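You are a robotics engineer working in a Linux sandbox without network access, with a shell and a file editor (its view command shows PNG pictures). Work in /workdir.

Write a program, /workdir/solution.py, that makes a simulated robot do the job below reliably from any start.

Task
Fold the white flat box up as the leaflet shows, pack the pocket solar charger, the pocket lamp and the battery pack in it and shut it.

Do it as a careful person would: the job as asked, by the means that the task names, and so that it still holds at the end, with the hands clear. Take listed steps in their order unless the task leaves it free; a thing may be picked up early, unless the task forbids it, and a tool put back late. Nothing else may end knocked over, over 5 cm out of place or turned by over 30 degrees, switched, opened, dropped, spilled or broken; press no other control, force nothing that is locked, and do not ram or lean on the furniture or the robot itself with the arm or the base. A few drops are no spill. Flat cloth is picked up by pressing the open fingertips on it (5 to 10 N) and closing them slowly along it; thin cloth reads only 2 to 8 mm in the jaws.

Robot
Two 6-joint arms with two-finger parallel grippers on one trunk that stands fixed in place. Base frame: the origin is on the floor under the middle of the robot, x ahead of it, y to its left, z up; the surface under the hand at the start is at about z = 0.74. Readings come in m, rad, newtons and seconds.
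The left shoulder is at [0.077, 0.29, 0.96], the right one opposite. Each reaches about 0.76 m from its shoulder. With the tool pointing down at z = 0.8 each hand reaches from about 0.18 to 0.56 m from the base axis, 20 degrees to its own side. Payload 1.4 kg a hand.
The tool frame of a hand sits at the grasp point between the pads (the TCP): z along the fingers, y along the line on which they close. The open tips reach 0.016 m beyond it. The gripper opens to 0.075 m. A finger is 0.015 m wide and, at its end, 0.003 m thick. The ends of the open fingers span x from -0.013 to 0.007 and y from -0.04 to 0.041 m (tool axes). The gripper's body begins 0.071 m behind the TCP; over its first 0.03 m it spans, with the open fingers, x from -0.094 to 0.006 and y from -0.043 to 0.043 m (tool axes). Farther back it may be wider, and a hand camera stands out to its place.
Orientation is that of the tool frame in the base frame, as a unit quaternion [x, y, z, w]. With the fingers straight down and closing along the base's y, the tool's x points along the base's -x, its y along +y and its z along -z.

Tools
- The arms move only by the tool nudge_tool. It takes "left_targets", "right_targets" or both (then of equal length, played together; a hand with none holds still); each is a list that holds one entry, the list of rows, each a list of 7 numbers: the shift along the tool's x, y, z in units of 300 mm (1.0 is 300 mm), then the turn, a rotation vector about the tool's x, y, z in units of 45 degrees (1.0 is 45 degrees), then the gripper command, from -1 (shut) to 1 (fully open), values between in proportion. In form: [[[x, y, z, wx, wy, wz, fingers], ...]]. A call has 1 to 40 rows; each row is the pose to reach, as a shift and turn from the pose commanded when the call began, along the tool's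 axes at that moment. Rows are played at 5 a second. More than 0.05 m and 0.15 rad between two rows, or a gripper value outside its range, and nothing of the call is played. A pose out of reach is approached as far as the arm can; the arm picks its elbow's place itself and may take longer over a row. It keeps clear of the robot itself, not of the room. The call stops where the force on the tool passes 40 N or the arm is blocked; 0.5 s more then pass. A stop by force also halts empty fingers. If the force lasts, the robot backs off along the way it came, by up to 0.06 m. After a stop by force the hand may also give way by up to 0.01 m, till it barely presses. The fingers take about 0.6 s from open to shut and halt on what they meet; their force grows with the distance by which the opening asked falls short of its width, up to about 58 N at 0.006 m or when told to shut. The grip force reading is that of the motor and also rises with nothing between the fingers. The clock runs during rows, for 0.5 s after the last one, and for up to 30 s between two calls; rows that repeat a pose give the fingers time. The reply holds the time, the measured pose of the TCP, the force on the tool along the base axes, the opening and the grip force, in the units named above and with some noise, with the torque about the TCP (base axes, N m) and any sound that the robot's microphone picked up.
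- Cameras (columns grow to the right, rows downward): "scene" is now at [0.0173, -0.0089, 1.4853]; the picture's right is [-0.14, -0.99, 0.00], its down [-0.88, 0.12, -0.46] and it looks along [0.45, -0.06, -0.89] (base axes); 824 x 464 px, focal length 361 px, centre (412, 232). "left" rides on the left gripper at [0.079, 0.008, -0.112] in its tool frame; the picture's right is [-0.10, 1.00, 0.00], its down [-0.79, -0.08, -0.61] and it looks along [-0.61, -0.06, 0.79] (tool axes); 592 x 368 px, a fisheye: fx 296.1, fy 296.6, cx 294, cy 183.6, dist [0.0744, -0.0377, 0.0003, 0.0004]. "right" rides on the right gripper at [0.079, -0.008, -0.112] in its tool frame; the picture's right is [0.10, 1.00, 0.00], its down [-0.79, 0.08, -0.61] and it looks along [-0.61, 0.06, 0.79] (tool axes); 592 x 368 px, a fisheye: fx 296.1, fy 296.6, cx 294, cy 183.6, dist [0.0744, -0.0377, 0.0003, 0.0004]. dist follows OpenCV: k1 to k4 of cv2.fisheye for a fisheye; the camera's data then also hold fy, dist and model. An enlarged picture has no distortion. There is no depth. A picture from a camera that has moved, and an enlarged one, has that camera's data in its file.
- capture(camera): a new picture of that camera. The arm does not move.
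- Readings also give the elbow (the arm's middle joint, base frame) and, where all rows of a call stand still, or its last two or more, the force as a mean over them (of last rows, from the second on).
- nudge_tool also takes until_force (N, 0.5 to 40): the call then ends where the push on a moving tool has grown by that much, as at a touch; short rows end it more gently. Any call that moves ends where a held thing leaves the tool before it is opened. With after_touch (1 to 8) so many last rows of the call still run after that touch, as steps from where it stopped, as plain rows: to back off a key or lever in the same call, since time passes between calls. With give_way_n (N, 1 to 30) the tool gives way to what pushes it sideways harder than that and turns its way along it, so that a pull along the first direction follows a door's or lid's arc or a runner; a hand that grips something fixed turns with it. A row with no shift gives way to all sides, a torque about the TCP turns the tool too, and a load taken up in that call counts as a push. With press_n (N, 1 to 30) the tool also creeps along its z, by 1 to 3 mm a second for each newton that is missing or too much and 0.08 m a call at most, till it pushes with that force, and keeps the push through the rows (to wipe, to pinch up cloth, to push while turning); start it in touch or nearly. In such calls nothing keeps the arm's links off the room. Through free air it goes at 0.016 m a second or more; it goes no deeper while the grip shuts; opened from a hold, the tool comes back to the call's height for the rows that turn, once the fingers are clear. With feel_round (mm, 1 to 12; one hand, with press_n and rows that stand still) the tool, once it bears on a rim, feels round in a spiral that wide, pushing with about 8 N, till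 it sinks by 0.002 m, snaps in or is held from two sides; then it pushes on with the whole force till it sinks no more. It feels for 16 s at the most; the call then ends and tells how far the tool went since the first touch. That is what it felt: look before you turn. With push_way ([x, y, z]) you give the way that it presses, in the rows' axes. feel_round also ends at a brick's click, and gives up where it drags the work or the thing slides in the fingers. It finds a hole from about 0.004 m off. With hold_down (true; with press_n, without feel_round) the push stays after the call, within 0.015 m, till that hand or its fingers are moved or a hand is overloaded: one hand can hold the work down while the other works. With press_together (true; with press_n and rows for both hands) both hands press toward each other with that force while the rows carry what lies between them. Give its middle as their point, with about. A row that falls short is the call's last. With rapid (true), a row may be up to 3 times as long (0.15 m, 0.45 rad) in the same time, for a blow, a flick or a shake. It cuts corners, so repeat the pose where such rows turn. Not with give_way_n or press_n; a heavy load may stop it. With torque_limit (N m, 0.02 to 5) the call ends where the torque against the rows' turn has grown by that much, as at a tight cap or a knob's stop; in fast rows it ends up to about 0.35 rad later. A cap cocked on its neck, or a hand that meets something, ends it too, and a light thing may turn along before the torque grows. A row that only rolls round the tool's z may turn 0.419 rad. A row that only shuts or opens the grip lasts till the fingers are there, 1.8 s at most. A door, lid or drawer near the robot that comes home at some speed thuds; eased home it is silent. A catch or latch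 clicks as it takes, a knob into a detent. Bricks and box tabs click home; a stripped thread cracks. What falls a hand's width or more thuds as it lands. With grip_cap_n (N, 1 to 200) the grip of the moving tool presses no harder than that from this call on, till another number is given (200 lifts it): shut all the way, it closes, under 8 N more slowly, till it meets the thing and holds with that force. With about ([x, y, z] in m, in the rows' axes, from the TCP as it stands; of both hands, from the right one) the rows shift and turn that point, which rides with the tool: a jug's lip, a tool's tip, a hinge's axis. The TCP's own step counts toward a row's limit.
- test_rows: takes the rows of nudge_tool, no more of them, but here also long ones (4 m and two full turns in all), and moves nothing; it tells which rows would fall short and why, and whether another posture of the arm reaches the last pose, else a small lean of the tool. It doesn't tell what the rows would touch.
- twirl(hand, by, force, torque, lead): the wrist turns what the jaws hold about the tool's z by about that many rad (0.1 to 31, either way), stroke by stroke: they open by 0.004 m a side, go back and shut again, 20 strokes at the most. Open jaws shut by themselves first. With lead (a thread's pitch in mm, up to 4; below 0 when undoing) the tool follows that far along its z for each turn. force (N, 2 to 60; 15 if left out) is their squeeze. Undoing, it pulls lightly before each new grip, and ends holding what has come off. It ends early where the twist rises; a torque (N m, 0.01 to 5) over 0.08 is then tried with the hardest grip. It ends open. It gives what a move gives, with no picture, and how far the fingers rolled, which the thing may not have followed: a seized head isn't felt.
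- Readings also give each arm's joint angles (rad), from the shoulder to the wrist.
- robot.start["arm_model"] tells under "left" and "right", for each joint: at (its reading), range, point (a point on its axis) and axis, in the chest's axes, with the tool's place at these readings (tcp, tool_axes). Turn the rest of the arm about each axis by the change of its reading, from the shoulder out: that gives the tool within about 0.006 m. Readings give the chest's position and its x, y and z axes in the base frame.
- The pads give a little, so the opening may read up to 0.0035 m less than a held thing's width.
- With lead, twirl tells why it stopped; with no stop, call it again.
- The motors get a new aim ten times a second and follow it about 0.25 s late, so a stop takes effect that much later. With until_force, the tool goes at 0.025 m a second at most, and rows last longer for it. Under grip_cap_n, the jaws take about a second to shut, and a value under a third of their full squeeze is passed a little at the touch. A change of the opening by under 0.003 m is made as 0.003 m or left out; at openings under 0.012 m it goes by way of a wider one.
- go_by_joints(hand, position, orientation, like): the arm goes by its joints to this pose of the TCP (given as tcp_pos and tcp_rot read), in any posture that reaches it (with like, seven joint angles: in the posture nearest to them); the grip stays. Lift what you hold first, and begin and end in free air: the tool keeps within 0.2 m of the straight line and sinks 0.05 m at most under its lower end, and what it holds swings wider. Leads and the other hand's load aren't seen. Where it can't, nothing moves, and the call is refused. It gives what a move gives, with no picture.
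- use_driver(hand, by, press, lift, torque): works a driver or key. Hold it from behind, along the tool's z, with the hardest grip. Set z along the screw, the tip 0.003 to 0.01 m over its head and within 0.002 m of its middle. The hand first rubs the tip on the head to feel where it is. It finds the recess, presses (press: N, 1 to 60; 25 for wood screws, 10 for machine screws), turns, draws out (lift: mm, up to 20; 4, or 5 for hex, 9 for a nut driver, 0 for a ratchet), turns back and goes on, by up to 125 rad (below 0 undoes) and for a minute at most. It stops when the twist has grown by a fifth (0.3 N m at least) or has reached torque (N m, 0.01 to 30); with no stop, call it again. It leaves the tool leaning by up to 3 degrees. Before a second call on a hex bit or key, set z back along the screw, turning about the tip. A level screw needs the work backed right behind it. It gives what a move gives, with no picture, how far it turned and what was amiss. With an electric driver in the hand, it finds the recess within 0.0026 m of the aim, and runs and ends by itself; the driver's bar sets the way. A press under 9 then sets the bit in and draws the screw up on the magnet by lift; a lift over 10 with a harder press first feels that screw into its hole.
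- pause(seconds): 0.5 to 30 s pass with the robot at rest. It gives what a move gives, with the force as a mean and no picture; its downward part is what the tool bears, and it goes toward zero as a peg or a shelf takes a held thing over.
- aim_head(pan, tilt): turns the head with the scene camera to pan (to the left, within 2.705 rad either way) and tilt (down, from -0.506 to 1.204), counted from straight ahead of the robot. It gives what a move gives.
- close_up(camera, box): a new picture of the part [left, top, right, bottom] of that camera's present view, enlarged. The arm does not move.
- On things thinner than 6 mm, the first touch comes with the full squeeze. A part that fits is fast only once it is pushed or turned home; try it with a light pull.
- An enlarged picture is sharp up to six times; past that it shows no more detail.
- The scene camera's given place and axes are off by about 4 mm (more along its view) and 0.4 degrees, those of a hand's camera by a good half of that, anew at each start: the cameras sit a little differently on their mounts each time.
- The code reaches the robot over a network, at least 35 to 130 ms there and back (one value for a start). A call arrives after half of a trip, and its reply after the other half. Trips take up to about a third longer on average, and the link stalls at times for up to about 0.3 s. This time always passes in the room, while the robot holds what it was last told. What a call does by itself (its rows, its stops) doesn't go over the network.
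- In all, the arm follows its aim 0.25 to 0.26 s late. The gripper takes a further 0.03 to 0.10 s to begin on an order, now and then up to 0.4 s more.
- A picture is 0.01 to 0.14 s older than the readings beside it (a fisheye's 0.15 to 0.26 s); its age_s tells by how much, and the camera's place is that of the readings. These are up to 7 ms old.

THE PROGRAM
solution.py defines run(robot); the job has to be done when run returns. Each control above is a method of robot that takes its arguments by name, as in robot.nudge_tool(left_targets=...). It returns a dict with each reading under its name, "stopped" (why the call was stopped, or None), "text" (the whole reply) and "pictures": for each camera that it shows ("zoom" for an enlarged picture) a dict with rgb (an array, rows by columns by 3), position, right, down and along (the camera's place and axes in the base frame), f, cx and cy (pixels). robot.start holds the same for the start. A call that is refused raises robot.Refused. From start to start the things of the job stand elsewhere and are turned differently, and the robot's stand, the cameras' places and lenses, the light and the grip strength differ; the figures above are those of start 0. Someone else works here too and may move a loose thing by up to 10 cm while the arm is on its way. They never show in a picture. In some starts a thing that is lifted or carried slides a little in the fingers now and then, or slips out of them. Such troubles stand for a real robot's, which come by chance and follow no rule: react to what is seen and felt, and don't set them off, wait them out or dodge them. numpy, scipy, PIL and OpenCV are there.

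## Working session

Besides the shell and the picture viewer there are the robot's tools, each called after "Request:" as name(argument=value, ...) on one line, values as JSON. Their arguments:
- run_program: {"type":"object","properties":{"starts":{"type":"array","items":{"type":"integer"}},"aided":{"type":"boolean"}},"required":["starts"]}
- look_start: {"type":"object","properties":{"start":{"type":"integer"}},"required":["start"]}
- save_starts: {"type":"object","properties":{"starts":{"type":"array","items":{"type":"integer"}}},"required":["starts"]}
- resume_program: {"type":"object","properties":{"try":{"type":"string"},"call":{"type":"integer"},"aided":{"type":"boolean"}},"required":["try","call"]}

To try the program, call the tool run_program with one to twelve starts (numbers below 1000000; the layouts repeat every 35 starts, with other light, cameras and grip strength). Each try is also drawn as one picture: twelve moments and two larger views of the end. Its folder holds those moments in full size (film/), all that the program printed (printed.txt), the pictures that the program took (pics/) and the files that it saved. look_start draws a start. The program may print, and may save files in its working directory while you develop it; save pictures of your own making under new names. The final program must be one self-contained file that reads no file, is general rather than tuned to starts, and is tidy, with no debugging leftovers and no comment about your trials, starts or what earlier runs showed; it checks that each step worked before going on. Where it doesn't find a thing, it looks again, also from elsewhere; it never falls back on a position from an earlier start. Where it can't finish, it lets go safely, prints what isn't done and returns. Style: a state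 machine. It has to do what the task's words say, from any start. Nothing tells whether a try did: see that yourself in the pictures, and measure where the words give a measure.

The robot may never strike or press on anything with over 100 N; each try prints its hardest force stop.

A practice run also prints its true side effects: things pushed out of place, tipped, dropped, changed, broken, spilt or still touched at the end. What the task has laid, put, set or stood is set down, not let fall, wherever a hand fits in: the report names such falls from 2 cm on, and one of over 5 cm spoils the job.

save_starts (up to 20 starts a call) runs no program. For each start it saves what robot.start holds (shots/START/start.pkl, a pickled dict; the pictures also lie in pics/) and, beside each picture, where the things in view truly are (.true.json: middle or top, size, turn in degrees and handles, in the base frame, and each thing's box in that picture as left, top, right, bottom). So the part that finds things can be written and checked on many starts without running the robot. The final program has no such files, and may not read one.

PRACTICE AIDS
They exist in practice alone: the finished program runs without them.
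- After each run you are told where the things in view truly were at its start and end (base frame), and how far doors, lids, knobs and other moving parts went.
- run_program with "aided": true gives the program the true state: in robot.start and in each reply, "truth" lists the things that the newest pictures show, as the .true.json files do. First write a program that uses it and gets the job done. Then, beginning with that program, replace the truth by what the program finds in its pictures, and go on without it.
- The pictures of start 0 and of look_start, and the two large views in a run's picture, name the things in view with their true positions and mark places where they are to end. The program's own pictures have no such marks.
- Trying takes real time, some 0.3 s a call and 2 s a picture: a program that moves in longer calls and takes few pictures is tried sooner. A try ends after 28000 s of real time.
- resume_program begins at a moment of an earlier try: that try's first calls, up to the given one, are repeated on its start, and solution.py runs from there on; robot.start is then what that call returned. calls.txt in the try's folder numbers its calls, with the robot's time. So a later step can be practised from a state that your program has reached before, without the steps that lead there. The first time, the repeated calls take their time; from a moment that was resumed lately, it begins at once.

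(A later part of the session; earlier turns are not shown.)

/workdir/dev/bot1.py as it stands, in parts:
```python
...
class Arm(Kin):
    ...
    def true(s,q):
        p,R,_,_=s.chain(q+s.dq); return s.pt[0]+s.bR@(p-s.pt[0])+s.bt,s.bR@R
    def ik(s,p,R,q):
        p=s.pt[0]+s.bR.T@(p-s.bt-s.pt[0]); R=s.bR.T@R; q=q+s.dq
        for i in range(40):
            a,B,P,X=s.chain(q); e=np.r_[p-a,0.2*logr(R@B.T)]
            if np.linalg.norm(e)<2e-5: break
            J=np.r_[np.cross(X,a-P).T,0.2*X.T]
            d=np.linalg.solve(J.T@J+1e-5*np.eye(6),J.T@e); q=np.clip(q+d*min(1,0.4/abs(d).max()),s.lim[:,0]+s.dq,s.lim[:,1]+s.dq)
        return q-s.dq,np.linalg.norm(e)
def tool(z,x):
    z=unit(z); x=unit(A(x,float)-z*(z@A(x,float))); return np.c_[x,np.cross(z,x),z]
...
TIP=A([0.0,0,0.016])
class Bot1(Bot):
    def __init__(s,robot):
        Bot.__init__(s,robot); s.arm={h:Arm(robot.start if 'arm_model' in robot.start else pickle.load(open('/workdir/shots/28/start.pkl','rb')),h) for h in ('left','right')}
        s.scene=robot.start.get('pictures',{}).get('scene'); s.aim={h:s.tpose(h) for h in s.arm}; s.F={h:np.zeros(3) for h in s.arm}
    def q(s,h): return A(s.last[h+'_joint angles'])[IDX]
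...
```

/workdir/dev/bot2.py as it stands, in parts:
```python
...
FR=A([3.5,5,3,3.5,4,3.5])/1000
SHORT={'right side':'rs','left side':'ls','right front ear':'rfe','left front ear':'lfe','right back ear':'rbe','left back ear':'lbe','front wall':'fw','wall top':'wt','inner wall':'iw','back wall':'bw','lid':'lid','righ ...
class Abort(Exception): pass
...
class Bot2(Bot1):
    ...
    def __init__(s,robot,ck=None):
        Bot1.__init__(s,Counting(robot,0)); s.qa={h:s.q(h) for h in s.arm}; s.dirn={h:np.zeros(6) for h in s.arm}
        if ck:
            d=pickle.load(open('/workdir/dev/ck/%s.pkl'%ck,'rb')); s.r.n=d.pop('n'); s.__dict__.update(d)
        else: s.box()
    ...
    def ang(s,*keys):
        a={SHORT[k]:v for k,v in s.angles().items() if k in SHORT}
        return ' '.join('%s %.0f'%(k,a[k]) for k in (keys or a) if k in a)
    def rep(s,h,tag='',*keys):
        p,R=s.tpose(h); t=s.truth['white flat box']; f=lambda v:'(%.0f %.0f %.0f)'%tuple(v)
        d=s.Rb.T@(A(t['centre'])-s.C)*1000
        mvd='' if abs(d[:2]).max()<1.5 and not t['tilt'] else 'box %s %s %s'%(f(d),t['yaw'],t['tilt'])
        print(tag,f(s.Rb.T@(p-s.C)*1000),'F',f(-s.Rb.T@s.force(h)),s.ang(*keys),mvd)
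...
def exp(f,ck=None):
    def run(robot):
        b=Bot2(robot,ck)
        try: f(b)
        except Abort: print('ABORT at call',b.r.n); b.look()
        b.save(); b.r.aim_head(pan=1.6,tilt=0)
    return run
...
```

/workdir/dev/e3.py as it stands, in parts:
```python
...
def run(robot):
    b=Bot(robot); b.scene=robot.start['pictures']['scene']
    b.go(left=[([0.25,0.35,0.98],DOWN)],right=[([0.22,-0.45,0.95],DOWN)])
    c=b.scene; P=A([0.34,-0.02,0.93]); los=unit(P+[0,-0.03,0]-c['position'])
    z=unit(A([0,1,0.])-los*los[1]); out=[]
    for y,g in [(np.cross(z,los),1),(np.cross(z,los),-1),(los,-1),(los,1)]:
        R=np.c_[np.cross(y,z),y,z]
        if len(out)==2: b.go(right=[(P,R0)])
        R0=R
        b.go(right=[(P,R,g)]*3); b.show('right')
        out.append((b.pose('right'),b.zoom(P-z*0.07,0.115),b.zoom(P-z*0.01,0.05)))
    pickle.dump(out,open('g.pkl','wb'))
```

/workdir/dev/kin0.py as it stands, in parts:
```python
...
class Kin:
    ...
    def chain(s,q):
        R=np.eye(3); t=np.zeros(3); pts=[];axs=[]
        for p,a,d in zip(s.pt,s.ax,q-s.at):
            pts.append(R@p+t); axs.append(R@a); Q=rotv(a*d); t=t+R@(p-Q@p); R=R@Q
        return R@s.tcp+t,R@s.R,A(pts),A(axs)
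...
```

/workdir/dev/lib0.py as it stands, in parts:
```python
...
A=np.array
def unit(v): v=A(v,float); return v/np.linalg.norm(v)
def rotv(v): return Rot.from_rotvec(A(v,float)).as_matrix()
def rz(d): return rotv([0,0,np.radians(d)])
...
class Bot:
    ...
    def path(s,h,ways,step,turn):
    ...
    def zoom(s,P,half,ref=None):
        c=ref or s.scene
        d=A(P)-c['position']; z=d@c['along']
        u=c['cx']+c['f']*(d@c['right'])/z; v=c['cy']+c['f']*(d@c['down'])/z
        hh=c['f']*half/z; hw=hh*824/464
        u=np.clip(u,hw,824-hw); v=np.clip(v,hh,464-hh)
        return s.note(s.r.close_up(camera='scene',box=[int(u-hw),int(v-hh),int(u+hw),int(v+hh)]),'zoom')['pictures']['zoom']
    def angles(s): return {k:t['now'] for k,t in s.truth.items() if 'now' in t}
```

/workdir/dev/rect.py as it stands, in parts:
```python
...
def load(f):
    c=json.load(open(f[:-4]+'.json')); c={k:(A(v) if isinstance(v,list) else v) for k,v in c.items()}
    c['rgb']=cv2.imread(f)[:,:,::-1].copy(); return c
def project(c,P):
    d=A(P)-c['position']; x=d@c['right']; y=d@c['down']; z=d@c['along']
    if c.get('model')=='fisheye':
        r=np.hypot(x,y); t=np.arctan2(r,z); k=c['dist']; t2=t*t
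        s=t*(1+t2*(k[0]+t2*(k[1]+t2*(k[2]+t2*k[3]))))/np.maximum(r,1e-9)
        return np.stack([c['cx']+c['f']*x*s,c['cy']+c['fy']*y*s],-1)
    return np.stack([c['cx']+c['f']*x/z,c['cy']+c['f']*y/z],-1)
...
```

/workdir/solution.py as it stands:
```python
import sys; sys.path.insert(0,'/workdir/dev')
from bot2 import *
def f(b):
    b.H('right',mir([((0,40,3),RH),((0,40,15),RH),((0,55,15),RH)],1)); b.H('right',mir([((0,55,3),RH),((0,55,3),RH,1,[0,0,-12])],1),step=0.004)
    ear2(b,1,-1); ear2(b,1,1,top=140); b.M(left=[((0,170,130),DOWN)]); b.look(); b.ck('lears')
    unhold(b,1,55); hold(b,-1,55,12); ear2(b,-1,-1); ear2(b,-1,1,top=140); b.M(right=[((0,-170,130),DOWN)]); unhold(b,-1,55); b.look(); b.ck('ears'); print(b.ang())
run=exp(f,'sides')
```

```bash
cd /workdir; sed -i 's/; b.r.aim_head(pan=1.6,tilt=0)//' dev/bot2.py; cat > dev/geo.py <<'E'
import sys; sys.path.insert(0,'/workdir/dev')
from bot2 import *
from rect import load,project
from scipy.spatial import ConvexHull,cKDTree
import itertools,functools
def boxp(x,y,z): return A(list(itertools.product(x,y,z)),float)
def cyl(c0,c1,r,n=12):
    c0,c1=A(c0,float),A(c1,float); d=unit(c1-c0); a=unit(np.cross(d,[0.3,0.9,0.1])); b=np.cross(d,a)
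    return A([c+r*(a*np.cos(t)+b*np.sin(t)) for c in (c0,c1) for t in np.arange(n)*2*np.pi/n])
def pieces(w):
    # tip frame, mm
    P=[]
    for s in (1,-1):
        y=lambda t:(s*w/2,s*(w/2+t))
        P.append(np.r_[boxp((-5,6),y(2.5),(0,)),boxp((-29,6.5),y(7),(-26,))])
        P.append(np.r_[boxp((-29,6.5),y(7),(-26,)),boxp((-93,6.5),y(26),(-68,))])
        P.append(boxp((-93,6.5),y(33),(-68,-86)))
    P+= [boxp((-94,6),(-43,43),(-87,-103)),cyl((-44.5,0,-100),(-44.5,0,-168),31),boxp((74,96),(-11,11),(-125,-147)),boxp((-20,80),(-5,5),(-131,-141))]
    return P
def surf(V,ds=3.):
    H=ConvexHull(V); out=[]
    for t in H.simplices:
        a,b,c=V[t]; n=int(max(np.linalg.norm(b-a),np.linalg.norm(c-a),np.linalg.norm(c-b))/ds)+1
        i,j=np.mgrid[:n+1,:n+1]; m=i+j<=n; out.append(a+np.outer(i[m]/n,b-a)+np.outer(j[m]/n,c-a))
    P=np.concatenate(out); return P[np.unique(np.round(P/ds),axis=0,return_index=True)[1]]
@functools.lru_cache(99)
def cloud(w): return np.concatenate([surf(V) for V in pieces(w)])
ST=pickle.load(open('/workdir/shots/28/start.pkl','rb'))
ARM={h:Arm(ST,h) for h in ('left','right')}
for K in ARM.values(): K.dq*=0; K.bt*=0; K.bR=np.eye(3)
def solve(h,p,R):
    K=ARM[h]; sh=K.pt[0]; q=A([np.arctan2(p[1]-sh[1],p[0]-sh[0]),0.7,1.7,0.7,1.57,0]); best=None
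    for j in (0,1.5,-1.5):
        q0=q.copy(); q0[5]=j; q1,e=K.ik(p-R@TIP,R,q0)
        if best is None or e<best[1]: best=(q1,e)
        if e<1e-4: break
    q,e=best; m=np.minimum(q-K.lim[:,0],K.lim[:,1]-q).min()
    return q,(m if e<1e-3 else -e)
def links(h,q):
    _,_,P,X=ARM[h].chain(q); P=P*1000
    return [cyl(P[4]-X[4]*25,P[4]+X[4]*75,30),cyl(P[3]-X[3]*35,P[3]+X[3]*35,32),cyl(P[2],P[3],32),cyl(P[3],P[4],28)]
def frames(ang):
    T={}
    for n,(par,pv,ax,poly) in PANELS.items():
        if par is None: T[n]=(np.eye(3),np.zeros(3)); continue
        a=ang.get(SHORT[n],ang.get(SHORT[n][1:],0)); Q=rotv(A([*ax,0])*np.radians(a)); c=A([*pv,1.5]); R,t=T[par]; T[n]=(R@Q,t+R@(c-Q@c))
    return T
@functools.lru_cache(99)
def pcloud(n):
    poly=A(PANELS[n][3],np.float32); lo,hi=poly.min(0),poly.max(0)
    g=[(u,v,z) for u in np.linspace(lo[0],hi[0],int((hi[0]-lo[0])/2.5)+2) for v in np.linspace(lo[1],hi[1],int((hi[1]-lo[1])/2.5)+2) if cv2.pointPolygonTest(poly,(float(u),float(v)),True)>-0.1 for z in (0,3)]
    return A(g)
def bcloud(ang,skip=()):
    T=frames(ang); return {SHORT.get(n,n):pcloud(n)@T[n][0].T+T[n][1] for n in PANELS if SHORT.get(n,n) not in skip}
def dist(a,b): return cKDTree(a).query(b,distance_upper_bound=80)[0].min()
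class Place:
    def __init__(s,x,y,yaw): s.C=A([x,y,0.74]); s.R=rz(yaw)
    def hand(s,h,way):
        # cloud in the box frame, joint margin
        p,R,g=way[:3]; w=round((g+1)*37.5); q,m=solve(h,s.C+s.R@A(p,float)/1000,s.R@R)
        L=np.concatenate([surf(V,8) for V in links(h,q)]); L=(L-s.C*1000)@s.R
        return np.r_[cloud(w)@R.T+A(p,float),L],m,q
def near(cl,ang,skip=(),lim=12):
    t=cKDTree(cl); out={}
    for n,P in bcloud(ang,skip).items():
        d=t.query(P,distance_upper_bound=lim)[0].min()
        if d<lim: out[n]=round(float(d))
    return out
if __name__=='__main__':
    L=pickle.load(open('runs/023_start63/log.pkl','rb')); ims=[]
    for f,i in (('049',8),('064',11)):
        c=load('runs/023_start63/pics/%s_zoom.png'%f); im=c['rgb'].copy(); d=L[i]
        for h in ARM:
            q=A(d[h+'_joint angles'])[IDX]; K=Arm(ST,h); p,R=K.true(q); p=p+R@TIP; p0=ARM[h].chain(q)[0]+R@TIP
            for V in [V@R.T/1000+p for V in pieces(d[h+'_grip_width']*1000)]+[V/1000+p-p0 for V in links(h,q)]:
                cv2.polylines(im,[cv2.convexHull(project(c,V).astype(np.int32))],True,(0,255,0),1)
        ims.append(im)
    cv2.imwrite('pics/a.png',np.concatenate(ims,1)[:,:,::-1])
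E
python3 dev/geo.py
```

```text
Traceback (most recent call last):
  File "/workdir/dev/geo.py", line 72, in <module>
    c=load('runs/023_start63/pics/%s_zoom.png'%f); im=c['rgb'].copy(); d=L[i]
  File "/workdir/dev/rect.py", line 5, in load
    c=json.load(open(f[:-4]+'.json')); c={k:(A(v) if isinstance(v,list) else v) for k,v in c.items()}
                ~~~~^^^^^^^^^^^^^^^^
FileNotFoundError: [Errno 2] No such file or directory: 'runs/023_start63/pics/064_zoom.json'
```

View /workdir/pics/a.png

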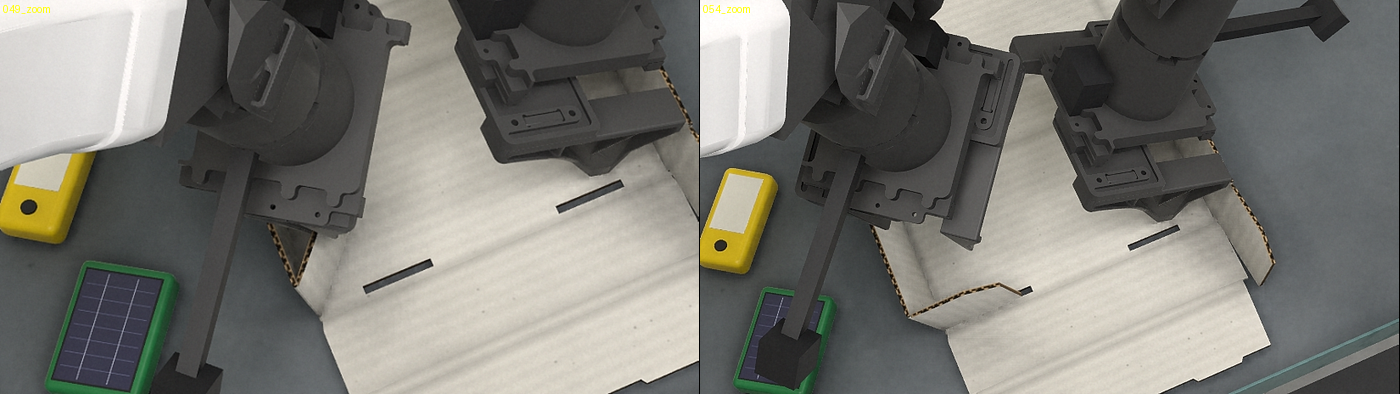

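```bash
cd /workdir; ls runs/023_start63/pics | tail -4; n=$(ls runs/023_start63/pics/*zoom.png | tail -1 | sed 's/.*\///; s/_zoom.png//'); sed -i "s/('064',11)/('$n',11)/" dev/geo.py; python3 dev/geo.py
```

```text
049_zoom.json
049_zoom.png
054_zoom.json
054_zoom.png
```

View /workdir/pics/a.png

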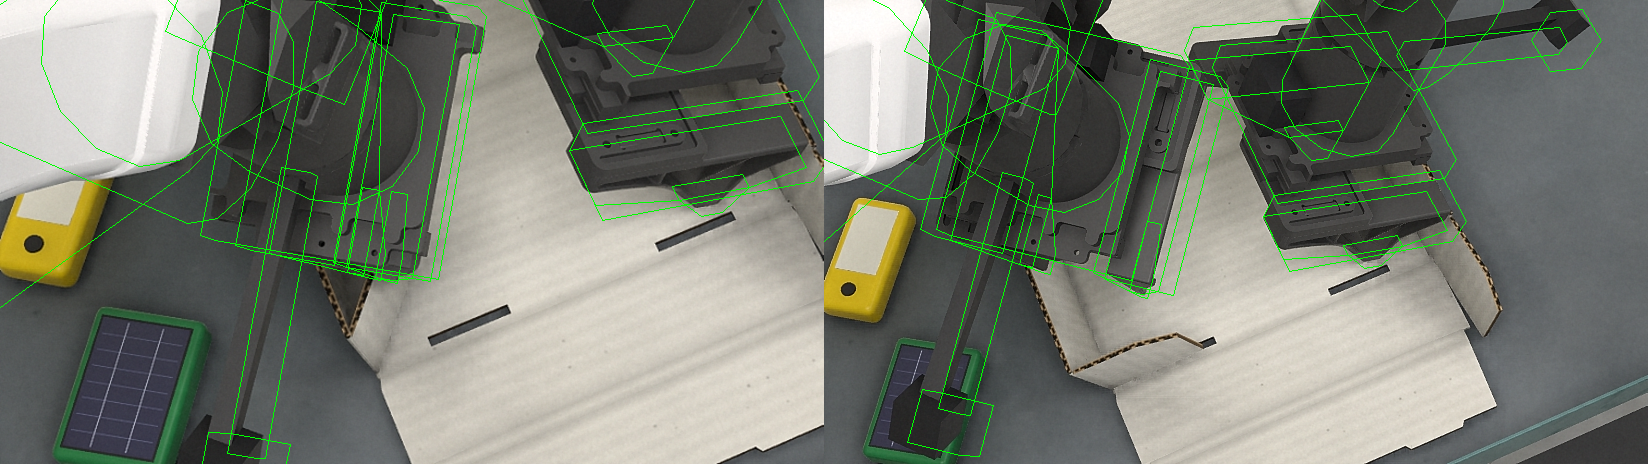

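```bash
cd /workdir; cat > dev/plan1.py <<'E'
from geo import *
def earway(e,a,w=5,r=38,z=27,tilt=18,yaw=None):
    t=np.radians(tilt); f=lambda a:A([e*np.cos(np.radians(a)),np.sin(np.radians(a)),0]); d=f(a if yaw is None else yaw)
    return (A([e*53.2,-99,z])+r*f(a),tool(d*np.sin(t)-A([0,0,np.cos(t)]),-d),G(w))
ang=dict(s=85,fe=87,be=87)
for st in ((0.36,0,0),(0.39,0,0),(0.39,-0.04,0)):
  P=Place(*st)
  for s in (-1,1):
    H,m,q=P.hand(HAND[-s],mir([((-15,65,3),rx(-15)@DOWN,-1)],s)[0]); o='hold m%.2f %s'%(m,near(H,ang,['floor']))
    for e in (-1,1):
        r=[P.hand(HAND[s],mir([earway(e,*a)],s)[0]) for a in [(0,50,38,27,18,30 if e<0 else 0),(30,),(60,),(90,26),(120,),(145,)]]
        o+=' | e%d m'%e+' '.join('%.2f'%x[1] for x in r)+' d%.0f'%min(dist(H,x[0]) for x in r)
    print(st,s,o)
def rollways(v,tv,nat=False):
    base=rz(90)@DOWN; W=[]
    for u,z,lean,w in ((-153,0,8,0),(-160,2,25,0),(-125,40,25,0),(-60,80,20,0),(-55,60,5,36),(-44,25,0,38),(-53,22,0,8)):
        W.append(((u,v,z),ry(-lean)@rx(tv)@base,G(w)))
    return W
ang=dict(s=85,fe=87,be=87)
for st in ((0.39,0,0),(0.42,0,0),(0.42,-0.04,0)):
  P=Place(*st)
  for v,tv in ((-25,20),(-25,30)):
    r=[P.hand('right',w) for w in rollways(v,tv)]; W=np.concatenate([x[0] for x in r]); T=cKDTree(W)
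    print(st,v,tv,' '.join('%.2f'%x[1] for x in r),near(r[-2][0],dict(ang,fw=90),['fw','wt','iw']),'minx %.3f'%(st[0]+W[:,0].min()/1000))
    if st[0]!=0.42 or st[1]: continue
    for u0,v0,th,ln in ((25,45,25,0),(20,55,25,8),(30,55,25,0),(25,45,35,0),(20,45,35,10)):
        H,m,q=P.hand('left',((u0,v0,3),ry(ln)@rx(-th)@rz(-90)@DOWN,-1)); print('   ',u0,v0,th,ln,'m%.2f'%m,near(H,ang,['floor']),'d%.0f'%T.query(H,distance_upper_bound=80)[0].min())
E
cd /workdir && PYTHONPATH=dev python3 dev/plan1.py
```

```text
Traceback (most recent call last):
  File "/workdir/dev/plan1.py", line 1, in <module>
    from geo import *
  File "/workdir/dev/geo.py", line 2, in <module>
    from bot2 import *
  File "/workdir/dev/bot2.py", line 2, in <module>
    from bot1 import *
  File "/workdir/dev/bot1.py", line 2, in <module>
    from kin0 import *
  File "/workdir/dev/kin0.py", line 1, in <module>
    from lib0 import *
  File "/workdir/dev/lib0.py", line 1, in <module>
    import numpy as np, cv2, os, sys, time, pickle
ModuleNotFoundError: No module named 'cv2'
```

```bash
cd /workdir && python3 dev/plan1.py
```

```text
(0.36, 0, 0) -1 hold m1.09 {'ls': 3, 'lbe': 3} | e-1 m0.14 0.18 0.73 0.94 0.94 0.94 d42 | e1 m1.05 1.08 1.04 0.94 0.54 0.08 d41
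(0.36, 0, 0) 1 hold m1.09 {'rs': 3, 'rbe': 3} | e-1 m0.14 0.18 0.73 0.94 0.94 0.94 d42 | e1 m1.05 1.08 1.04 0.94 0.54 0.08 d41
(0.39, 0, 0) -1 hold m1.01 {'ls': 3, 'lbe': 3} | e-1 m0.08 0.12 0.67 1.05 1.05 1.05 d42 | e1 m0.98 1.01 0.96 0.85 0.50 0.04 d41
(0.39, 0, 0) 1 hold m1.01 {'rs': 3, 'rbe': 3} | e-1 m0.08 0.12 0.67 1.05 1.05 1.05 d42 | e1 m0.98 1.01 0.97 0.85 0.50 0.04 d41
(0.39, -0.04, 0) -1 hold m0.98 {'ls': 3, 'lbe': 3} | e-1 m-0.01 0.01 0.57 0.95 0.95 0.95 d42 | e1 m1.04 1.05 1.00 0.88 0.42 -0.01 d41
(0.39, -0.04, 0) 1 hold m1.03 {'rs': 3, 'rbe': 3} | e-1 m0.18 0.21 0.76 1.08 1.16 1.18 d42 | e1 m0.90 0.94 0.91 0.81 0.58 0.12 d41
(0.39, 0, 0) -25 20 0.69 0.53 0.61 0.87 1.08 1.11 1.13 {'rfe': 8} minx 0.071
(0.39, 0, 0) -25 30 0.53 0.37 0.45 0.72 0.93 1.02 0.98 {'rfe': 6} minx 0.070
(0.42, 0, 0) -25 20 0.76 0.58 0.67 0.96 1.06 1.04 1.07 {'rfe': 8} minx 0.085
    25 45 25 0 m1.01 {'lbe': 9} d0
    20 55 25 8 m0.80 {'lbe': 6} d0
    30 55 25 0 m1.00 {'lbe': 5} d0
    25 45 35 0 m0.99 {'lbe': 6} d0
    20 45 35 10 m0.90 {'ls': 10, 'lbe': 1} d0
(0.42, 0, 0) -25 30 0.61 0.42 0.51 0.81 1.05 1.11 1.11 {'rfe': 6} minx 0.084
    25 45 25 0 m1.01 {'lbe': 9} d0
    20 55 25 8 m0.80 {'lbe': 6} d0
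    30 55 25 0 m1.00 {'lbe': 5} d0
    25 45 35 0 m0.99 {'lbe': 6} d1
    20 45 35 10 m0.90 {'ls': 10, 'lbe': 1} d1
(0.42, -0.04, 0) -25 20 0.63 0.42 0.52 0.83 1.08 1.07 1.10 {'rfe': 8} minx 0.078
(0.42, -0.04, 0) -25 30 0.49 0.28 0.39 0.71 0.95 1.05 1.01 {'rfe': 6} minx 0.076
```

```bash
cd /workdir; cat > dev/plan2.py <<'E'
from geo import *
from scipy import ndimage
def field(P,lo=(-260,-260,-10),n=(130,130,90),ds=4.):
    g=np.ones(n,bool); I=np.round((P-lo)/ds).astype(int); I=I[((I>=0)&(I<n)).all(1)]; g[tuple(I.T)]=False
    D=ndimage.distance_transform_edt(g)*ds
    return lambda Q:ndimage.map_coordinates(D,((Q-lo)/ds).T,order=1,mode='nearest').min()
def rollways(v,tv,sg):
    base=rz(90*sg)@DOWN; W=[]
    for u,z,lean,w in ((-153,0,8,0),(-160,2,25,0),(-125,40,25,0),(-60,80,20,0),(-55,60,5,36),(-44,25,0,38),(-53,22,0,8)):
        W.append(((u,v,z),ry(-lean)@rx(tv*sg)@base,G(w)))
    return W
ang=dict(s=82,fe=87,be=87)
Bx=[np.concatenate(list(bcloud(dict(ang,fw=90,wt=a,iw=c),['floor','bw','lid','lw','rw','fl']).values())) for a,c in ((0,0),(45,45),(55,55),(65,65),(75,75))]
fb=field(np.concatenate(Bx)); rng=np.random.default_rng(0); sub=cloud(0)[::3]
for st,h,sg,v,tv in (((0.42,0,0),'right',1,-25,30),((0.42,0,0),'right',1,-15,20),((0.36,-0.03,-90),'left',1,0,0),((0.36,-0.03,-90),'left',1,-20,15),((0.38,-0.03,-45),'left',1,-10,10),((0.38,-0.03,-60),'left',1,-10,10)):
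    P=Place(*st); r=[P.hand(h,w) for w in rollways(v,tv,sg)]; fw=field(np.concatenate([x[0] for x in r])); o='left' if h=='right' else 'right'
    def score(x):
        R=ry(x[3])@rx(x[4])@rz(x[2])@DOWN; Q=sub@R.T+A([x[0],x[1],3])
        if x[0]>45 or Q[:,2].min()<-1 or max(abs(x[3]),abs(x[4]))>40: return -9,R
        return min(fb(Q)/8,fw(Q)/25),R
    best=[]
    for k in range(3000):
        x=rng.uniform([0,-60,-180,-30,-35],[45,60,180,40,35]); sc,R=score(x)
        if sc>0.3: best.append((sc,x))
    best.sort(key=lambda t:-t[0]); out=[]
    for sc,x in best:
        if solve(o,P.C+P.R@A([x[0],x[1],3])/1000,P.R@score(x)[1])[1]>0.15:
            for k in range(150):
                y=x+rng.normal(size=5)*[3,4,6,3,3]; s2,R=score(y)
                if s2>sc and solve(o,P.C+P.R@A([y[0],y[1],3])/1000,P.R@R)[1]>0.15: sc,x=s2,y
            out.append((round(sc,2),x.round().tolist()))
            if len(out)==3: break
    print(st,h,v,tv,' '.join('%.2f'%x[1] for x in r),out)
E
time python3 dev/plan2.py
```

```text
(0.42, 0, 0) right -25 30 0.61 0.42 0.51 0.81 1.05 1.11 1.11 [(np.float64(1.82), [44.0, -10.0, -77.0, 23.0, -39.0]), (np.float64(1.78), [44.0, -5.0, -66.0, 20.0, -35.0]), (np.float64(1.18), [32.0, 11.0, -11.0, 10.0, -17.0])]
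(0.42, 0, 0) right -15 20 0.80 0.62 0.71 0.99 1.05 1.03 1.06 [(np.float64(0.75), [26.0, -16.0, -27.0, 16.0, -31.0]), (np.float64(0.97), [44.0, 18.0, -85.0, 17.0, -21.0]), (np.float64(1.18), [42.0, -26.0, -35.0, 15.0, -36.0])]
(0.36, -0.03, -90) left 0 0 1.01 1.05 1.07 0.87 0.67 0.66 0.69 [(np.float64(2.42), [45.0, -12.0, 46.0, 39.0, -3.0]), (np.float64(2.6), [45.0, 12.0, 36.0, 40.0, 17.0]), (np.float64(2.58), [45.0, -2.0, 26.0, 35.0, 16.0])]
(0.36, -0.03, -90) left -20 15 0.79 0.65 0.72 0.97 1.01 1.01 1.04 [(np.float64(2.45), [44.0, -4.0, 55.0, 40.0, 10.0]), (np.float64(2.42), [44.0, 0.0, 43.0, 38.0, 15.0]), (np.float64(2.55), [44.0, 7.0, 45.0, 39.0, 10.0])]
(0.38, -0.03, -45) left -10 10 0.47 0.34 0.47 0.47 0.47 0.48 0.48 [(np.float64(2.45), [41.0, -12.0, 38.0, 39.0, 9.0]), (np.float64(2.51), [44.0, 12.0, 40.0, 39.0, 33.0]), (np.float64(2.41), [44.0, -3.0, 47.0, 40.0, 4.0])]
(0.38, -0.03, -60) left -10 10 0.72 0.40 0.56 0.81 0.79 0.77 0.77 [(np.float64(2.53), [44.0, -0.0, 43.0, 39.0, 2.0]), (np.float64(2.2), [45.0, -11.0, 92.0, 39.0, 15.0]), (np.float64(2.6), [44.0, 4.0, 37.0, 39.0, 24.0])]
real	0m14.466s
user	0m14.352s
sys	0m0.264s
```

```bash
cd /workdir; cat > dev/core.py <<'E'
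import re
from collections import namedtuple

import cv2
import numpy as np
from scipy.spatial.transform import Rotation

TABLE = 740.0
HANDS = ("left", "right")
OTHER = {"left": "right", "right": "left"}


def vec(*a):
    return np.array(a, float)


def unit(v):
    return np.asarray(v, float) / np.linalg.norm(v)


def turn(rotvec):
    return cv2.Rodrigues(np.asarray(rotvec, float))[0]


def turn_of(matrix):
    return Rotation.from_matrix(matrix).as_rotvec()


def rx(degrees):
    return turn([np.radians(degrees), 0, 0])


def ry(degrees):
    return turn([0, np.radians(degrees), 0])


def rz(degrees):
    return turn([0, 0, np.radians(degrees)])


def cosd(degrees):
    return np.cos(np.radians(degrees))


def sind(degrees):
    return np.sin(np.radians(degrees))


def wrap(degrees):
    return (degrees + 180) % 360 - 180


DOWN = np.diag([-1.0, 1.0, -1.0])
MIRROR = np.diag([1.0, -1.0, 1.0])
TIP = vec(0, 0, 16)

Way = namedtuple("Way", "p R gap force", defaults=(None, None, None, (0, 0, 0)))


class Trouble(Exception):
    """A step did not go as planned."""


class Arm:
    """One arm: its kinematics, what it was last told, and what it last read."""

    JOINTS = [0, 1, 3, 4, 5, 6]
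    STIFFNESS = vec(80, 80, 80, 10, 10, 10) * 1000
    FRICTION = vec(3.5, 5, 3, 3.5, 4, 3.5) / 1000

    def __init__(self, name, start):
        model = start["arm_model"][name]
        chest = np.array(start["chest position"]) * 1000
        self.name = name
        self.home = np.array(model["at"])[self.JOINTS]
        self.points = np.array(model["point"])[self.JOINTS] * 1000 + chest
        self.axes = np.array([unit(a) for a in np.array(model["axis"])[self.JOINTS]])
        self.limits = np.array(model["range"])[self.JOINTS]
        self.tcp = np.array(model["tcp"]) * 1000 + chest
        u, _, v = np.linalg.svd(np.array(model["tool_axes"]).T)
        self.tool = u @ v
        self.errors = np.zeros(18)
        self.read(start)
        self.gap = self.width
        self.restart()

    def read(self, reply):
        self.read_p = np.array(reply[self.name + "_tcp_pos"]) * 1000
        self.read_R = Rotation.from_quat(reply[self.name + "_tcp_rot"]).as_matrix()
        self.read_q = np.array(reply[self.name + "_joint angles"])[self.JOINTS]
        self.push = -np.array(reply[self.name + "_ft_force"])
        self.width = reply[self.name + "_grip_width"] * 1000

    def restart(self):
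        """Take the measured pose as the commanded one, as the robot does after a stop."""
        self.told = (self.read_p, self.read_R)
        self.q = self.joints()
        self.heading = np.zeros(6)
        self.aim = Way(*self.true_tip(self.q), self.gap, np.zeros(3))

    def chain(self, q):
        R, t, points, axes = np.eye(3), np.zeros(3), [], []
        for point, axis, angle in zip(self.points, self.axes, q - self.home):
            points.append(R @ point + t)
            axes.append(R @ axis)
            step = turn(axis * angle)
            t, R = t + R @ (point - step @ point), R @ step
        return R @ self.tcp + t, R @ self.tool, np.array(points), np.array(axes)

    def inverse(self, p, R, q, offset=0):
        for _ in range(40):
            at, facing, points, axes = self.chain(q + offset)
            miss = np.r_[p - at, 200 * turn_of(R @ facing.T)]
            if np.linalg.norm(miss) < 0.02:
                break
            J = np.r_[np.cross(axes, at - points).T, 200 * axes.T]
            step = np.linalg.solve(J.T @ J + 10 * np.eye(6), J.T @ miss)
            q = np.clip(q + step * min(1, 0.4 / abs(step).max()), *self.limits.T)
        return q, np.linalg.norm(miss)

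    def joints(self):
        return self.inverse(self.read_p, self.read_R, self.read_q)[0]

    def true_tip(self, q, errors=None):
        e = self.errors if errors is None else errors
        p, R = self.chain(q + e[:6])[:2]
        mount, foot = turn(e[9:12]), self.points[0]
        return foot + e[6:9] + mount @ (p + R @ TIP - foot), mount @ R

    def tip(self):
        return self.true_tip(self.joints())[0]

    def solve(self, p, R, q):
        e = self.errors
        mount, foot = turn(e[9:12]), self.points[0]
        return self.inverse(foot + mount.T @ (p - R @ TIP - e[6:9] - foot), mount.T @ R, q, e[:6])

    def plan(self, ways, step):
        """Commands (TCP position, rotation, opening) that lead the fingertip through the ways."""
        commands, last, q, heading = [], self.aim, self.q, self.heading
        for way in ways:
            way = Way(*(np.asarray(old if new is None else new, float) for old, new in zip(last, way)))
            spin = turn_of(last.R.T @ way.R)
            n = int(np.ceil(max(np.linalg.norm(way.p - last.p) / step, np.linalg.norm(spin) / 0.135,
                                np.linalg.norm(way.force - last.force) / 5, 1) - 1e-9))
            for share in np.arange(1, n + 1) / n:
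                p, force = last.p + share * (way.p - last.p), last.force + share * (way.force - last.force)
                before = q
                q, miss = self.solve(p, last.R @ turn(spin * share), q)
                if miss > 6:
                    raise Trouble("the %s hand cannot reach %s" % (self.name, p.round()))
                heading = np.clip(heading + (q - before) / self.FRICTION, -1, 1)
                at, R, points, axes = self.chain(q)
                lead = np.cross(axes, at + R @ TIP - points) @ force / self.STIFFNESS + heading * self.FRICTION
                commands.append((*self.chain(np.clip(q + lead, *self.limits.T))[:2], float(way.gap)))
            last = way
        return commands, (last, q, heading)

    def rows(self, commands):
        p, R = self.told
        return [[*map(float, R.T @ (q - p) / 300), *map(float, turn_of(R.T @ S) / (np.pi / 4)),
                 float(np.clip(gap / 37.5 - 1, -1, 1))] for q, S, gap in commands]


def between(a, b, share):
    return a[0] + share * (b[0] - a[0]), a[1] @ turn(share * turn_of(a[1].T @ b[1])), b[2]


def strides(a, b):
    return int(np.ceil(max(np.linalg.norm(b[0] - a[0]) / 49, np.linalg.norm(turn_of(a[1].T @ b[1])) / 0.148, 1)))


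class Body:
    """Both arms behind one interface."""

    def __init__(self, robot):
        self.robot = robot
        self.arms = {h: Arm(h, robot.start) for h in HANDS}
        self.heard = ""

    def call(self, name, **arguments):
        reply = getattr(self.robot, name)(**arguments)
        if "left_tcp_pos" in reply:
            for arm in self.arms.values():
                arm.read(reply)
        self.heard += " ".join(line for line in reply["text"].split("\n") if "click" in line)
        return reply

    def wait(self, seconds):
        self.call("pause", seconds=seconds)

    def move(self, step=45, **ways):
        """Lead the fingertips through their ways together. A hand without ways keeps its pose and its push."""
        plans = {h: self.arms[h].plan(w, step) for h, w in ways.items() if w}
        count = max(len(commands) for commands, _ in plans.values())
        standing = {h: (*arm.told, arm.gap) for h, arm in self.arms.items()}
        todo = {h: plans[h][0] + plans[h][0][-1:] * (count - len(plans[h][0])) for h in plans}
        stops = 0
        while count:
            rows, origin = {h: [] for h in todo}, []
            last = {h: self.arms[h].told for h in todo}
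            for i in range(count):
                n = max(strides(last[h], todo[h][i]) for h in todo)
                far = max(np.linalg.norm(turn_of(self.arms[h].told[1].T @ todo[h][i][1])) for h in todo)
                if origin and (len(origin) + n > 40 or far > 2.9):
                    break
                for h in todo:
                    rows[h] += [between(last[h], todo[h][i], k / n) for k in range(1, n + 1)]
                    last[h] = todo[h][i]
                origin += [i] * n
            reply = self.call("nudge_tool", **{h + "_targets": [self.arms[h].rows(rows[h])] for h in rows})
            done = origin[-1] + 1
            for h in rows:
                self.arms[h].told, self.arms[h].gap = last[h][:2], last[h][2]
            if reply["stopped"] or "out of reach" in reply["text"]:
                why = reply["stopped"] or reply["text"].split("out of reach")[1].split("\n")[0]
                stops += 1
                if not reply["stopped"] or "blocked" in why or stops > 2:
                    for arm in self.arms.values():
                        arm.restart()
                    raise Trouble(why)
                row = re.search(r"row (\d+)", why)
                done = origin[min(int(row.group(1)), len(origin)) - 1] if row else done - 1
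                for h, arm in self.arms.items():
                    arm.told = (arm.read_p, arm.read_R)
                    todo.setdefault(h, [standing[h]] * count)
            todo, count = {h: commands[done:] for h, commands in todo.items()}, count - done
        for h, (_, state) in plans.items():
            self.arms[h].aim, self.arms[h].q, self.arms[h].heading = state


class Frame:
    """A place on the table: x, y and the heading of the u axis. With side = 1, v is mirrored."""

    def __init__(self, x, y, yaw, side=-1):
        self.x, self.y, self.yaw, self.side = x, y, yaw, side
        self.origin = vec(x, y, TABLE)
        self.flip = MIRROR if side > 0 else np.eye(3)
        self.axes = rz(yaw) @ self.flip

    def half(self, side):
        return Frame(self.x, self.y, self.yaw, side)

    def base(self, p):
        return self.origin + np.asarray(p, float) @ self.axes.T

    def local(self, p):
        return (p - self.origin) @ self.axes

    def ways(self, ways):
        return [Way(None if w.p is None else self.base(w.p), None if w.R is None else self.axes @ w.R @ self.flip,
                    w.gap, self.axes @ vec(*w.force)) for w in (Way(*w) for w in ways)]
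E
cat > dev/dv.py <<'E'
import sys,os,pickle; sys.path.insert(0,'/workdir/dev')
from core import *
np.set_printoptions(precision=1,suppress=True,linewidth=200)
SHORT={'right side':'rs','left side':'ls','right front ear':'rfe','left front ear':'lfe','right back ear':'rbe','left back ear':'lbe','front wall':'fw','wall top':'wt','inner wall':'iw','back wall':'bw','lid':'lid','right lid wing':'rw','left lid wing':'lw','lid flap':'fl'}
CAL={'left':vec(0.2,0.3,0.5,3.7,-0.4,-2.0, 19.7,2.2,-4.2, 0.8,-0.8,0),'right':vec(0.2,-0.1,0.5,0,0.9,-0.1, 3.6,1.4,-3.3, -0.1,-0.4,0)}
HAND={-1:'right',1:'left'}
class Dev(Body):
    def __init__(s,robot):
        Body.__init__(s,robot); s.n=0; s.truth={}; s.note(robot.start); s.scene={k:v for k,v in robot.start['pictures']['scene'].items() if k!='rgb'}
        for h,a in s.arms.items():
            c=CAL[h]; a.errors[:12]=np.r_[np.radians(c[:6]),c[6:9],np.radians(c[9:])]; a.restart()
        s.find()
    def note(s,r):
        for t in r.get('truth') or []: s.truth[t['name'].replace('white flat box ','')]=t
    def call(s,name,**kw):
        r=Body.call(s,name,**kw); s.n+=1; s.note(r)
        if r.get('stopped'): print(' STOP',s.n,r['stopped'][:90])
        for l in r['text'].split('\n'):
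            if any(k in l.lower() for k in('click','sound','thud')): print(' TEXT',l[:200])
        return r
    def find(s):
        t=s.truth['white flat box']; s.box=Frame(t['centre'][0]*1000,t['centre'][1]*1000,t['yaw']+90)
    def ang(s,*keys):
        a={SHORT[k]:t['now'] for k,t in s.truth.items() if k in SHORT}
        return ' '.join('%s %.0f'%(k,a[k]) for k in (keys or a) if k in a)
    def rep(s,h,tag='',*keys):
        t=s.truth['white flat box']; f=lambda v:'(%.0f %.0f %.0f)'%tuple(v); d=s.box.local(vec(*t['centre'])*1000); dy=wrap(t['yaw']+90-s.box.yaw)
        mvd='' if abs(d[:2]).max()<1.5 and not t['tilt'] and abs(dy)<0.6 else 'box %s %.0f %s'%(f(d),dy,t['tilt'])
        print(tag,f(s.box.local(s.arms[h].tip())),'F',f(s.arms[h].push@s.box.axes),s.ang(*keys),mvd)
    def go(s,h,ways,side=-1,step=45): s.move(step=step,**{h:s.box.half(side).ways(ways)})
    def look(s,half=170,at=(20,0,20)):
        c=s.scene; d=s.box.base(at)/1000-c['position']; z=d@c['along']; u=c['cx']+c['f']*(d@c['right'])/z; v=c['cy']+c['f']*(d@c['down'])/z
        hh=c['f']*half/1000/z; hw=hh*824/464; u=np.clip(u,hw,824-hw); v=np.clip(v,hh,464-hh)
        return s.call('close_up',camera='scene',box=[int(u-hw),int(v-hh),int(u+hw),int(v+hh)])
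    def ck(s,name):
        os.makedirs('ck',exist_ok=True); pickle.dump({k:v for k,v in s.__dict__.items() if k!='robot'},open('ck/%s.pkl'%name,'wb')); print('CK',name,'call',s.n)
def exp(f,ck=None):
    def run(robot):
        if ck: b=Dev.__new__(Dev); b.__dict__.update(pickle.load(open('/workdir/runs/%s.pkl'%ck.replace(':','/ck/'),'rb'))); b.robot=robot
        else: b=Dev(robot)
        try: f(b)
        except Trouble as e: print('TROUBLE at call',b.n,e); b.look()
    return run
def tool(z,x):
    z=unit(z); x=unit(vec(*x)-z*(z@vec(*x))); return np.c_[x,np.cross(z,x),z]
E
cat > dev/sk.py <<'E'
from dv import *
def press(b,h,at,R,force,side=-1):
    p=vec(*at); b.go(h,[(p+vec(0,0,75),R,0),(p+vec(0,0,10),)],side); b.go(h,[(p,),(p,None,None,force)],side,step=4)
def leave(b,h,rise=75):
    p=b.arms[h].aim.p; b.move(**{h:[Way(p),Way(p+vec(0,0,rise))]})
def park(b,h):
    b.move(**{h:[Way(vec(330,230 if h=='left' else -260,TABLE+130),DOWN)]})
def side(b,s,push=13,top=16):
    h=HAND[s]; k=h[0]+'s'; go=lambda w,**kw:b.go(h,w,s,**kw); R=rx(5)@DOWN
    go([((0,-152,100),R,0),((0,-152,10),)])
    go([((0,-152,-1),R,0,(0,0,-2)),((0,-143,-1),R,0,(0,1,-3)),((0,-141,-1),R,0,(0,5,-4)),((0,-139,-1),R,0,(0,push,-3))],step=4)
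    lift=lambda z:((0,-92-np.sqrt(45**2-z*z),z),R,0,(0,push,2))
    go([lift(z) for z in (2,5,9,13,17)]); b.rep(h,'lift',k); z=17
    for i in range(4):
        m=b.arms[h].tip()[2]-TABLE
        if m>21: break
        z+=1+0.3*(25-m); go([lift(z)]); b.rep(h,'lift',k)
    R=rx(40)@DOWN
    go([(),((0,-160,25),),((0,-155,8),R)]); b.rep(h,'off',k)
    go([((0,-152,0),R,0,(0,0,-1)),((0,-135,0),R,0,(0,2,-1)),((0,-125,18),R,0,(0,3,3))],step=6)
    def arc(a,f=4,r=33):
        n=vec(0,sind(a),cosd(a)); return (vec(0,-96.5-r*cosd(a),1.5+r*sind(a))-n*3.5,R,0,n*f)
    go([arc(a) for a in (60,75,90,105,120,135)]+[arc(150,8),arc(150,top),arc(150,top)],step=12); b.rep(h,'over',k,h[0]+'fe'); b.wait(6)
    go([arc(x,0) for x in (150,120,90)]+[((0,-130,35),),((0,-130,90),)],step=25); b.rep(h,'off',k,h[0]+'fe')
def ear(b,s,e,top=142,r=38,z=27,tilt=18):
    h=HAND[s]; k=h[0]+'s'; ke=h[0]+('fe' if e<0 else 'be'); go=lambda w,**kw:b.go(h,w,s,**kw)
    def at(a,w,z=z,yaw=None):
        f=lambda a:vec(e*cosd(a),sind(a),0); d=f(a if yaw is None else yaw)
        return (vec(e*53.2,-99,z)+r*f(a),tool(d*sind(tilt)-vec(0,0,cosd(tilt)),-d),w)
    y0=38 if e<0 else 0
    if e<0: go([at(0,50,90,90)])
    go([at(0,55,90,y0),at(0,55,z,y0)]); go([at(5,35,z,y0),at(15,22,z,max(y0,15)),at(38,6)]+[at(x,6) for x in np.linspace(50,top,8)]); b.rep(h,top,k,ke)
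    b.wait(5)
    go([at(top,9)]+[at(x,9) for x in np.linspace(top,95,4)]+[at(90,26),at(90,26),at(90,26,90)],step=25); b.rep(h,'off',k,ke)
E
cat > dev/e18.py <<'E'
import sys; sys.path.insert(0,'/workdir/dev')
from sk import *
def f(b):
    b.move(left=[Way(vec(330,230,870),DOWN)],right=[Way(vec(330,-260,870),DOWN)]); b.look()
    for s in (-1,1):
        o=HAND[-s]; press(b,o,(0,10,3),rx(-25)@DOWN,(0,-4,-20),s); side(b,s); leave(b,o)
        if s<0: park(b,o); b.go('right',[((0,-60,90),rx(25)@DOWN)])
    park(b,'right')
    R=rx(-20)@ry(-15)@DOWN; R=ry(0)@rx(-4)@DOWN
    b.go('left',[((0,99,90),R,40),((0,99,25),),(None,None,0),(),(),()])
    b.go('left',[((20,125,25),)],step=15); b.go('left',[(None,None,40),(),(),((20,125,90),)]); park(b,'left'); b.look(); b.find(); print(b.box.x,b.box.y,b.box.yaw); b.ck('sides')
    for s in (1,-1):
        o=HAND[-s]; press(b,o,(-15,60,3),rx(-15)@DOWN,(0,0,-12),s); ear(b,s,-1); ear(b,s,1,top=140 if s>0 else 135); leave(b,o); park(b,HAND[s]); park(b,o)
    b.look(); print(b.ang()); b.ck('ears')
run=exp(f)
E
cp dev/e18.py solution.py
```

```text
(no output)
```

Request:
run_program(starts=[63], aided=true)

```text
start 63: the program ran to its end; ended at 163 s after 61 calls; force stops 0; side effects: none; picture: runs/025_start63/film.png
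truly, at the start (base frame, m): white flat box middle [0.378, -0.088, 0.741], turned -90.0 degrees; pocket solar charger middle [0.356, 0.105, 0.748], turned 56.0 degrees; white flat box inside top [0.38, -0.088, 0.743], turned -90.0 degrees; pocket lamp middle [0.453, 0.107, 0.749], turned -126.0 degrees; battery pack middle [0.548, 0.113, 0.749], turned -26.0 degrees; white flat box front wall middle [0.299, -0.088, 0.741], turned to -0.0 degrees (shut 90.0, open 0.0); white flat box wall top middle [0.273, -0.088, 0.741], turned to -0.0 degrees (shut 90.0, open 0.0); white flat box inner wall middle [0.248, -0.088, 0.741], turned to -0.0 degrees (shut 90.0, open 0.0); white flat box right front ear middle [0.297, -0.207, 0.741], turned to -0.0 degrees (shut 90.0, open 0.0); white flat box right side middle [0.378, -0.207, 0.741], turned to 0.0 degrees (shut 90.0, open 0.0); white flat box left front ear middle [0.297, 0.031, 0.741], turned to -0.0 degrees (shut 90.0, open 0.0); white flat box back wall middle [0.458, -0.088, 0.741], turned to -0.0 degrees (shut 90.0, open 0.0); white flat box left side middle [0.378, 0.031, 0.741], turned to 0.0 degrees (shut 90.0, open 0.0); white flat box right back ear middle [0.457, -0.207, 0.741], turned to 0.0 degrees (shut 90.0, open 0.0); white flat box left back ear middle [0.457, 0.031, 0.741], turned to 0.0 degrees (shut 90.0, open 0.0); white flat box lid middle [0.532, -0.088, 0.741], turned to -0.0 degrees (shut 90.0, open 0.0)
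truly, at the end (base frame, m): white flat box middle [0.379, -0.088, 0.741], turned -89.0 degrees; pocket solar charger middle [0.355, 0.105, 0.748], turned 55.0 degrees; white flat box inside top [0.381, -0.088, 0.743], turned -89.0 degrees; pocket lamp middle [0.453, 0.107, 0.749], turned -126.0 degrees; battery pack middle [0.548, 0.113, 0.749], turned -26.0 degrees; white flat box right side middle [0.381, -0.187, 0.764], turned to 83.2 degrees (shut 90.0, open 0.0); white flat box right front ear middle [0.322, -0.16, 0.767], turned to 79.6 degrees (shut 90.0, open 0.0); white flat box right back ear middle [0.44, -0.162, 0.767], turned to 75.5 degrees (shut 90.0, open 0.0); white flat box front wall middle [0.3, -0.089, 0.742], turned to 0.1 degrees (shut 90.0, open 0.0); white flat box wall top middle [0.274, -0.089, 0.742], turned to -0.0 degrees (shut 90.0, open 0.0); white flat box inner wall middle [0.249, -0.09, 0.742], turned to -0.0 degrees (shut 90.0, open 0.0); white flat box left front ear middle [0.296, 0.029, 0.746], turned to -0.0 degrees (shut 90.0, open 0.0); white flat box left side middle [0.378, 0.031, 0.746], turned to 11.2 degrees (shut 90.0, open 0.0); white flat box back wall middle [0.459, -0.087, 0.742], turned to 0.1 degrees (shut 90.0, open 0.0); white flat box right lid wing middle [0.536, -0.195, 0.742], turned to -0.0 degrees (shut 90.0, open 0.0); white flat box left back ear middle [0.457, 0.031, 0.746], turned to 0.1 degrees (shut 90.0, open 0.0)
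truly, parts that move: white flat box front wall turns from 90 (shut) to 0 (open) degrees: -0 at the start, -0 to 0.1 on the way, 0.1 at the end; white flat box wall top turns from 90 (shut) to 0 (open) degrees: -0 at the start, -0 to -0 on the way, -0 at the end; white flat box inner wall turns from 90 (shut) to 0 (open) degrees: -0 at the start, -0 to -0 on the way, -0 at the end; white flat box right front ear turns from 90 (shut) to 0 (open) degrees: -0 at the start, -28.3 to 137.2 on the way, 79.6 at the end; white flat box right side turns from 90 (shut) to 0 (open) degrees: 0 at the start, 0 to 146.8 on the way, 83.2 at the end; white flat box left front ear turns from 90 (shut) to 0 (open) degrees: -0 at the start, -0 to -0 on the way, -0 at the end; white flat box back wall turns from 90 (shut) to 0 (open) degrees: -0 at the start, -0 to 0.2 on the way, 0.1 at the end; white flat box left side turns from 90 (shut) to 0 (open) degrees: 0 at the start, 0 to 31.2 on the way, 11.2 at the end
lift (0 -130 24) F (0 11 -3) rs 36 
off (-0 -156 8) F (2 -1 -0) rs 12 
over (-2 -70 18) F (1 6 -13) rs 144 rfe -19 
off (-1 -131 89) F (1 -0 1) rs 86 rfe -12 
lift (4 131 24) F (1 -14 -3) ls 31 
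off (0 156 15) F (0 0 -4) ls 10 
over (-12 75 1) F (-1 -3 -6) ls 11 lfe -0 
off (1 130 90) F (0 -0 -0) ls 11 lfe -0 
378.0 -88.0 0.0
CK sides call 32
142 (-23 76 27) F (-1 1 0) ls 11 lfe -0 
off (-55 63 89) F (1 -2 0) ls 11 lfe -0 
140 (24 72 28) F (-1 1 1) ls 11 lbe 0 
off (53 61 89) F (1 -0 1) ls 11 lbe 0 
142 (-13 -71 30) F (1 0 -0) rs 82 rfe 137 box (1 0 1) 1 0
off (-53 -60 89) F (-0 -0 -1) rs 80 rfe 80 box (1 0 1) 1 0
135 (31 -72 27) F (1 -0 0) rs 86 rbe 130 box (1 0 1) 1 0
off (52 -61 90) F (-1 -0 1) rs 83 rbe 76 box (1 0 1) 1 0
fw 0 wt -0 iw -0 rfe 80 rs 83 lfe -0 bw 0 ls 11 rbe 76 lbe 0 lid -0 rw -0 lw 0
CK ears call 61
```

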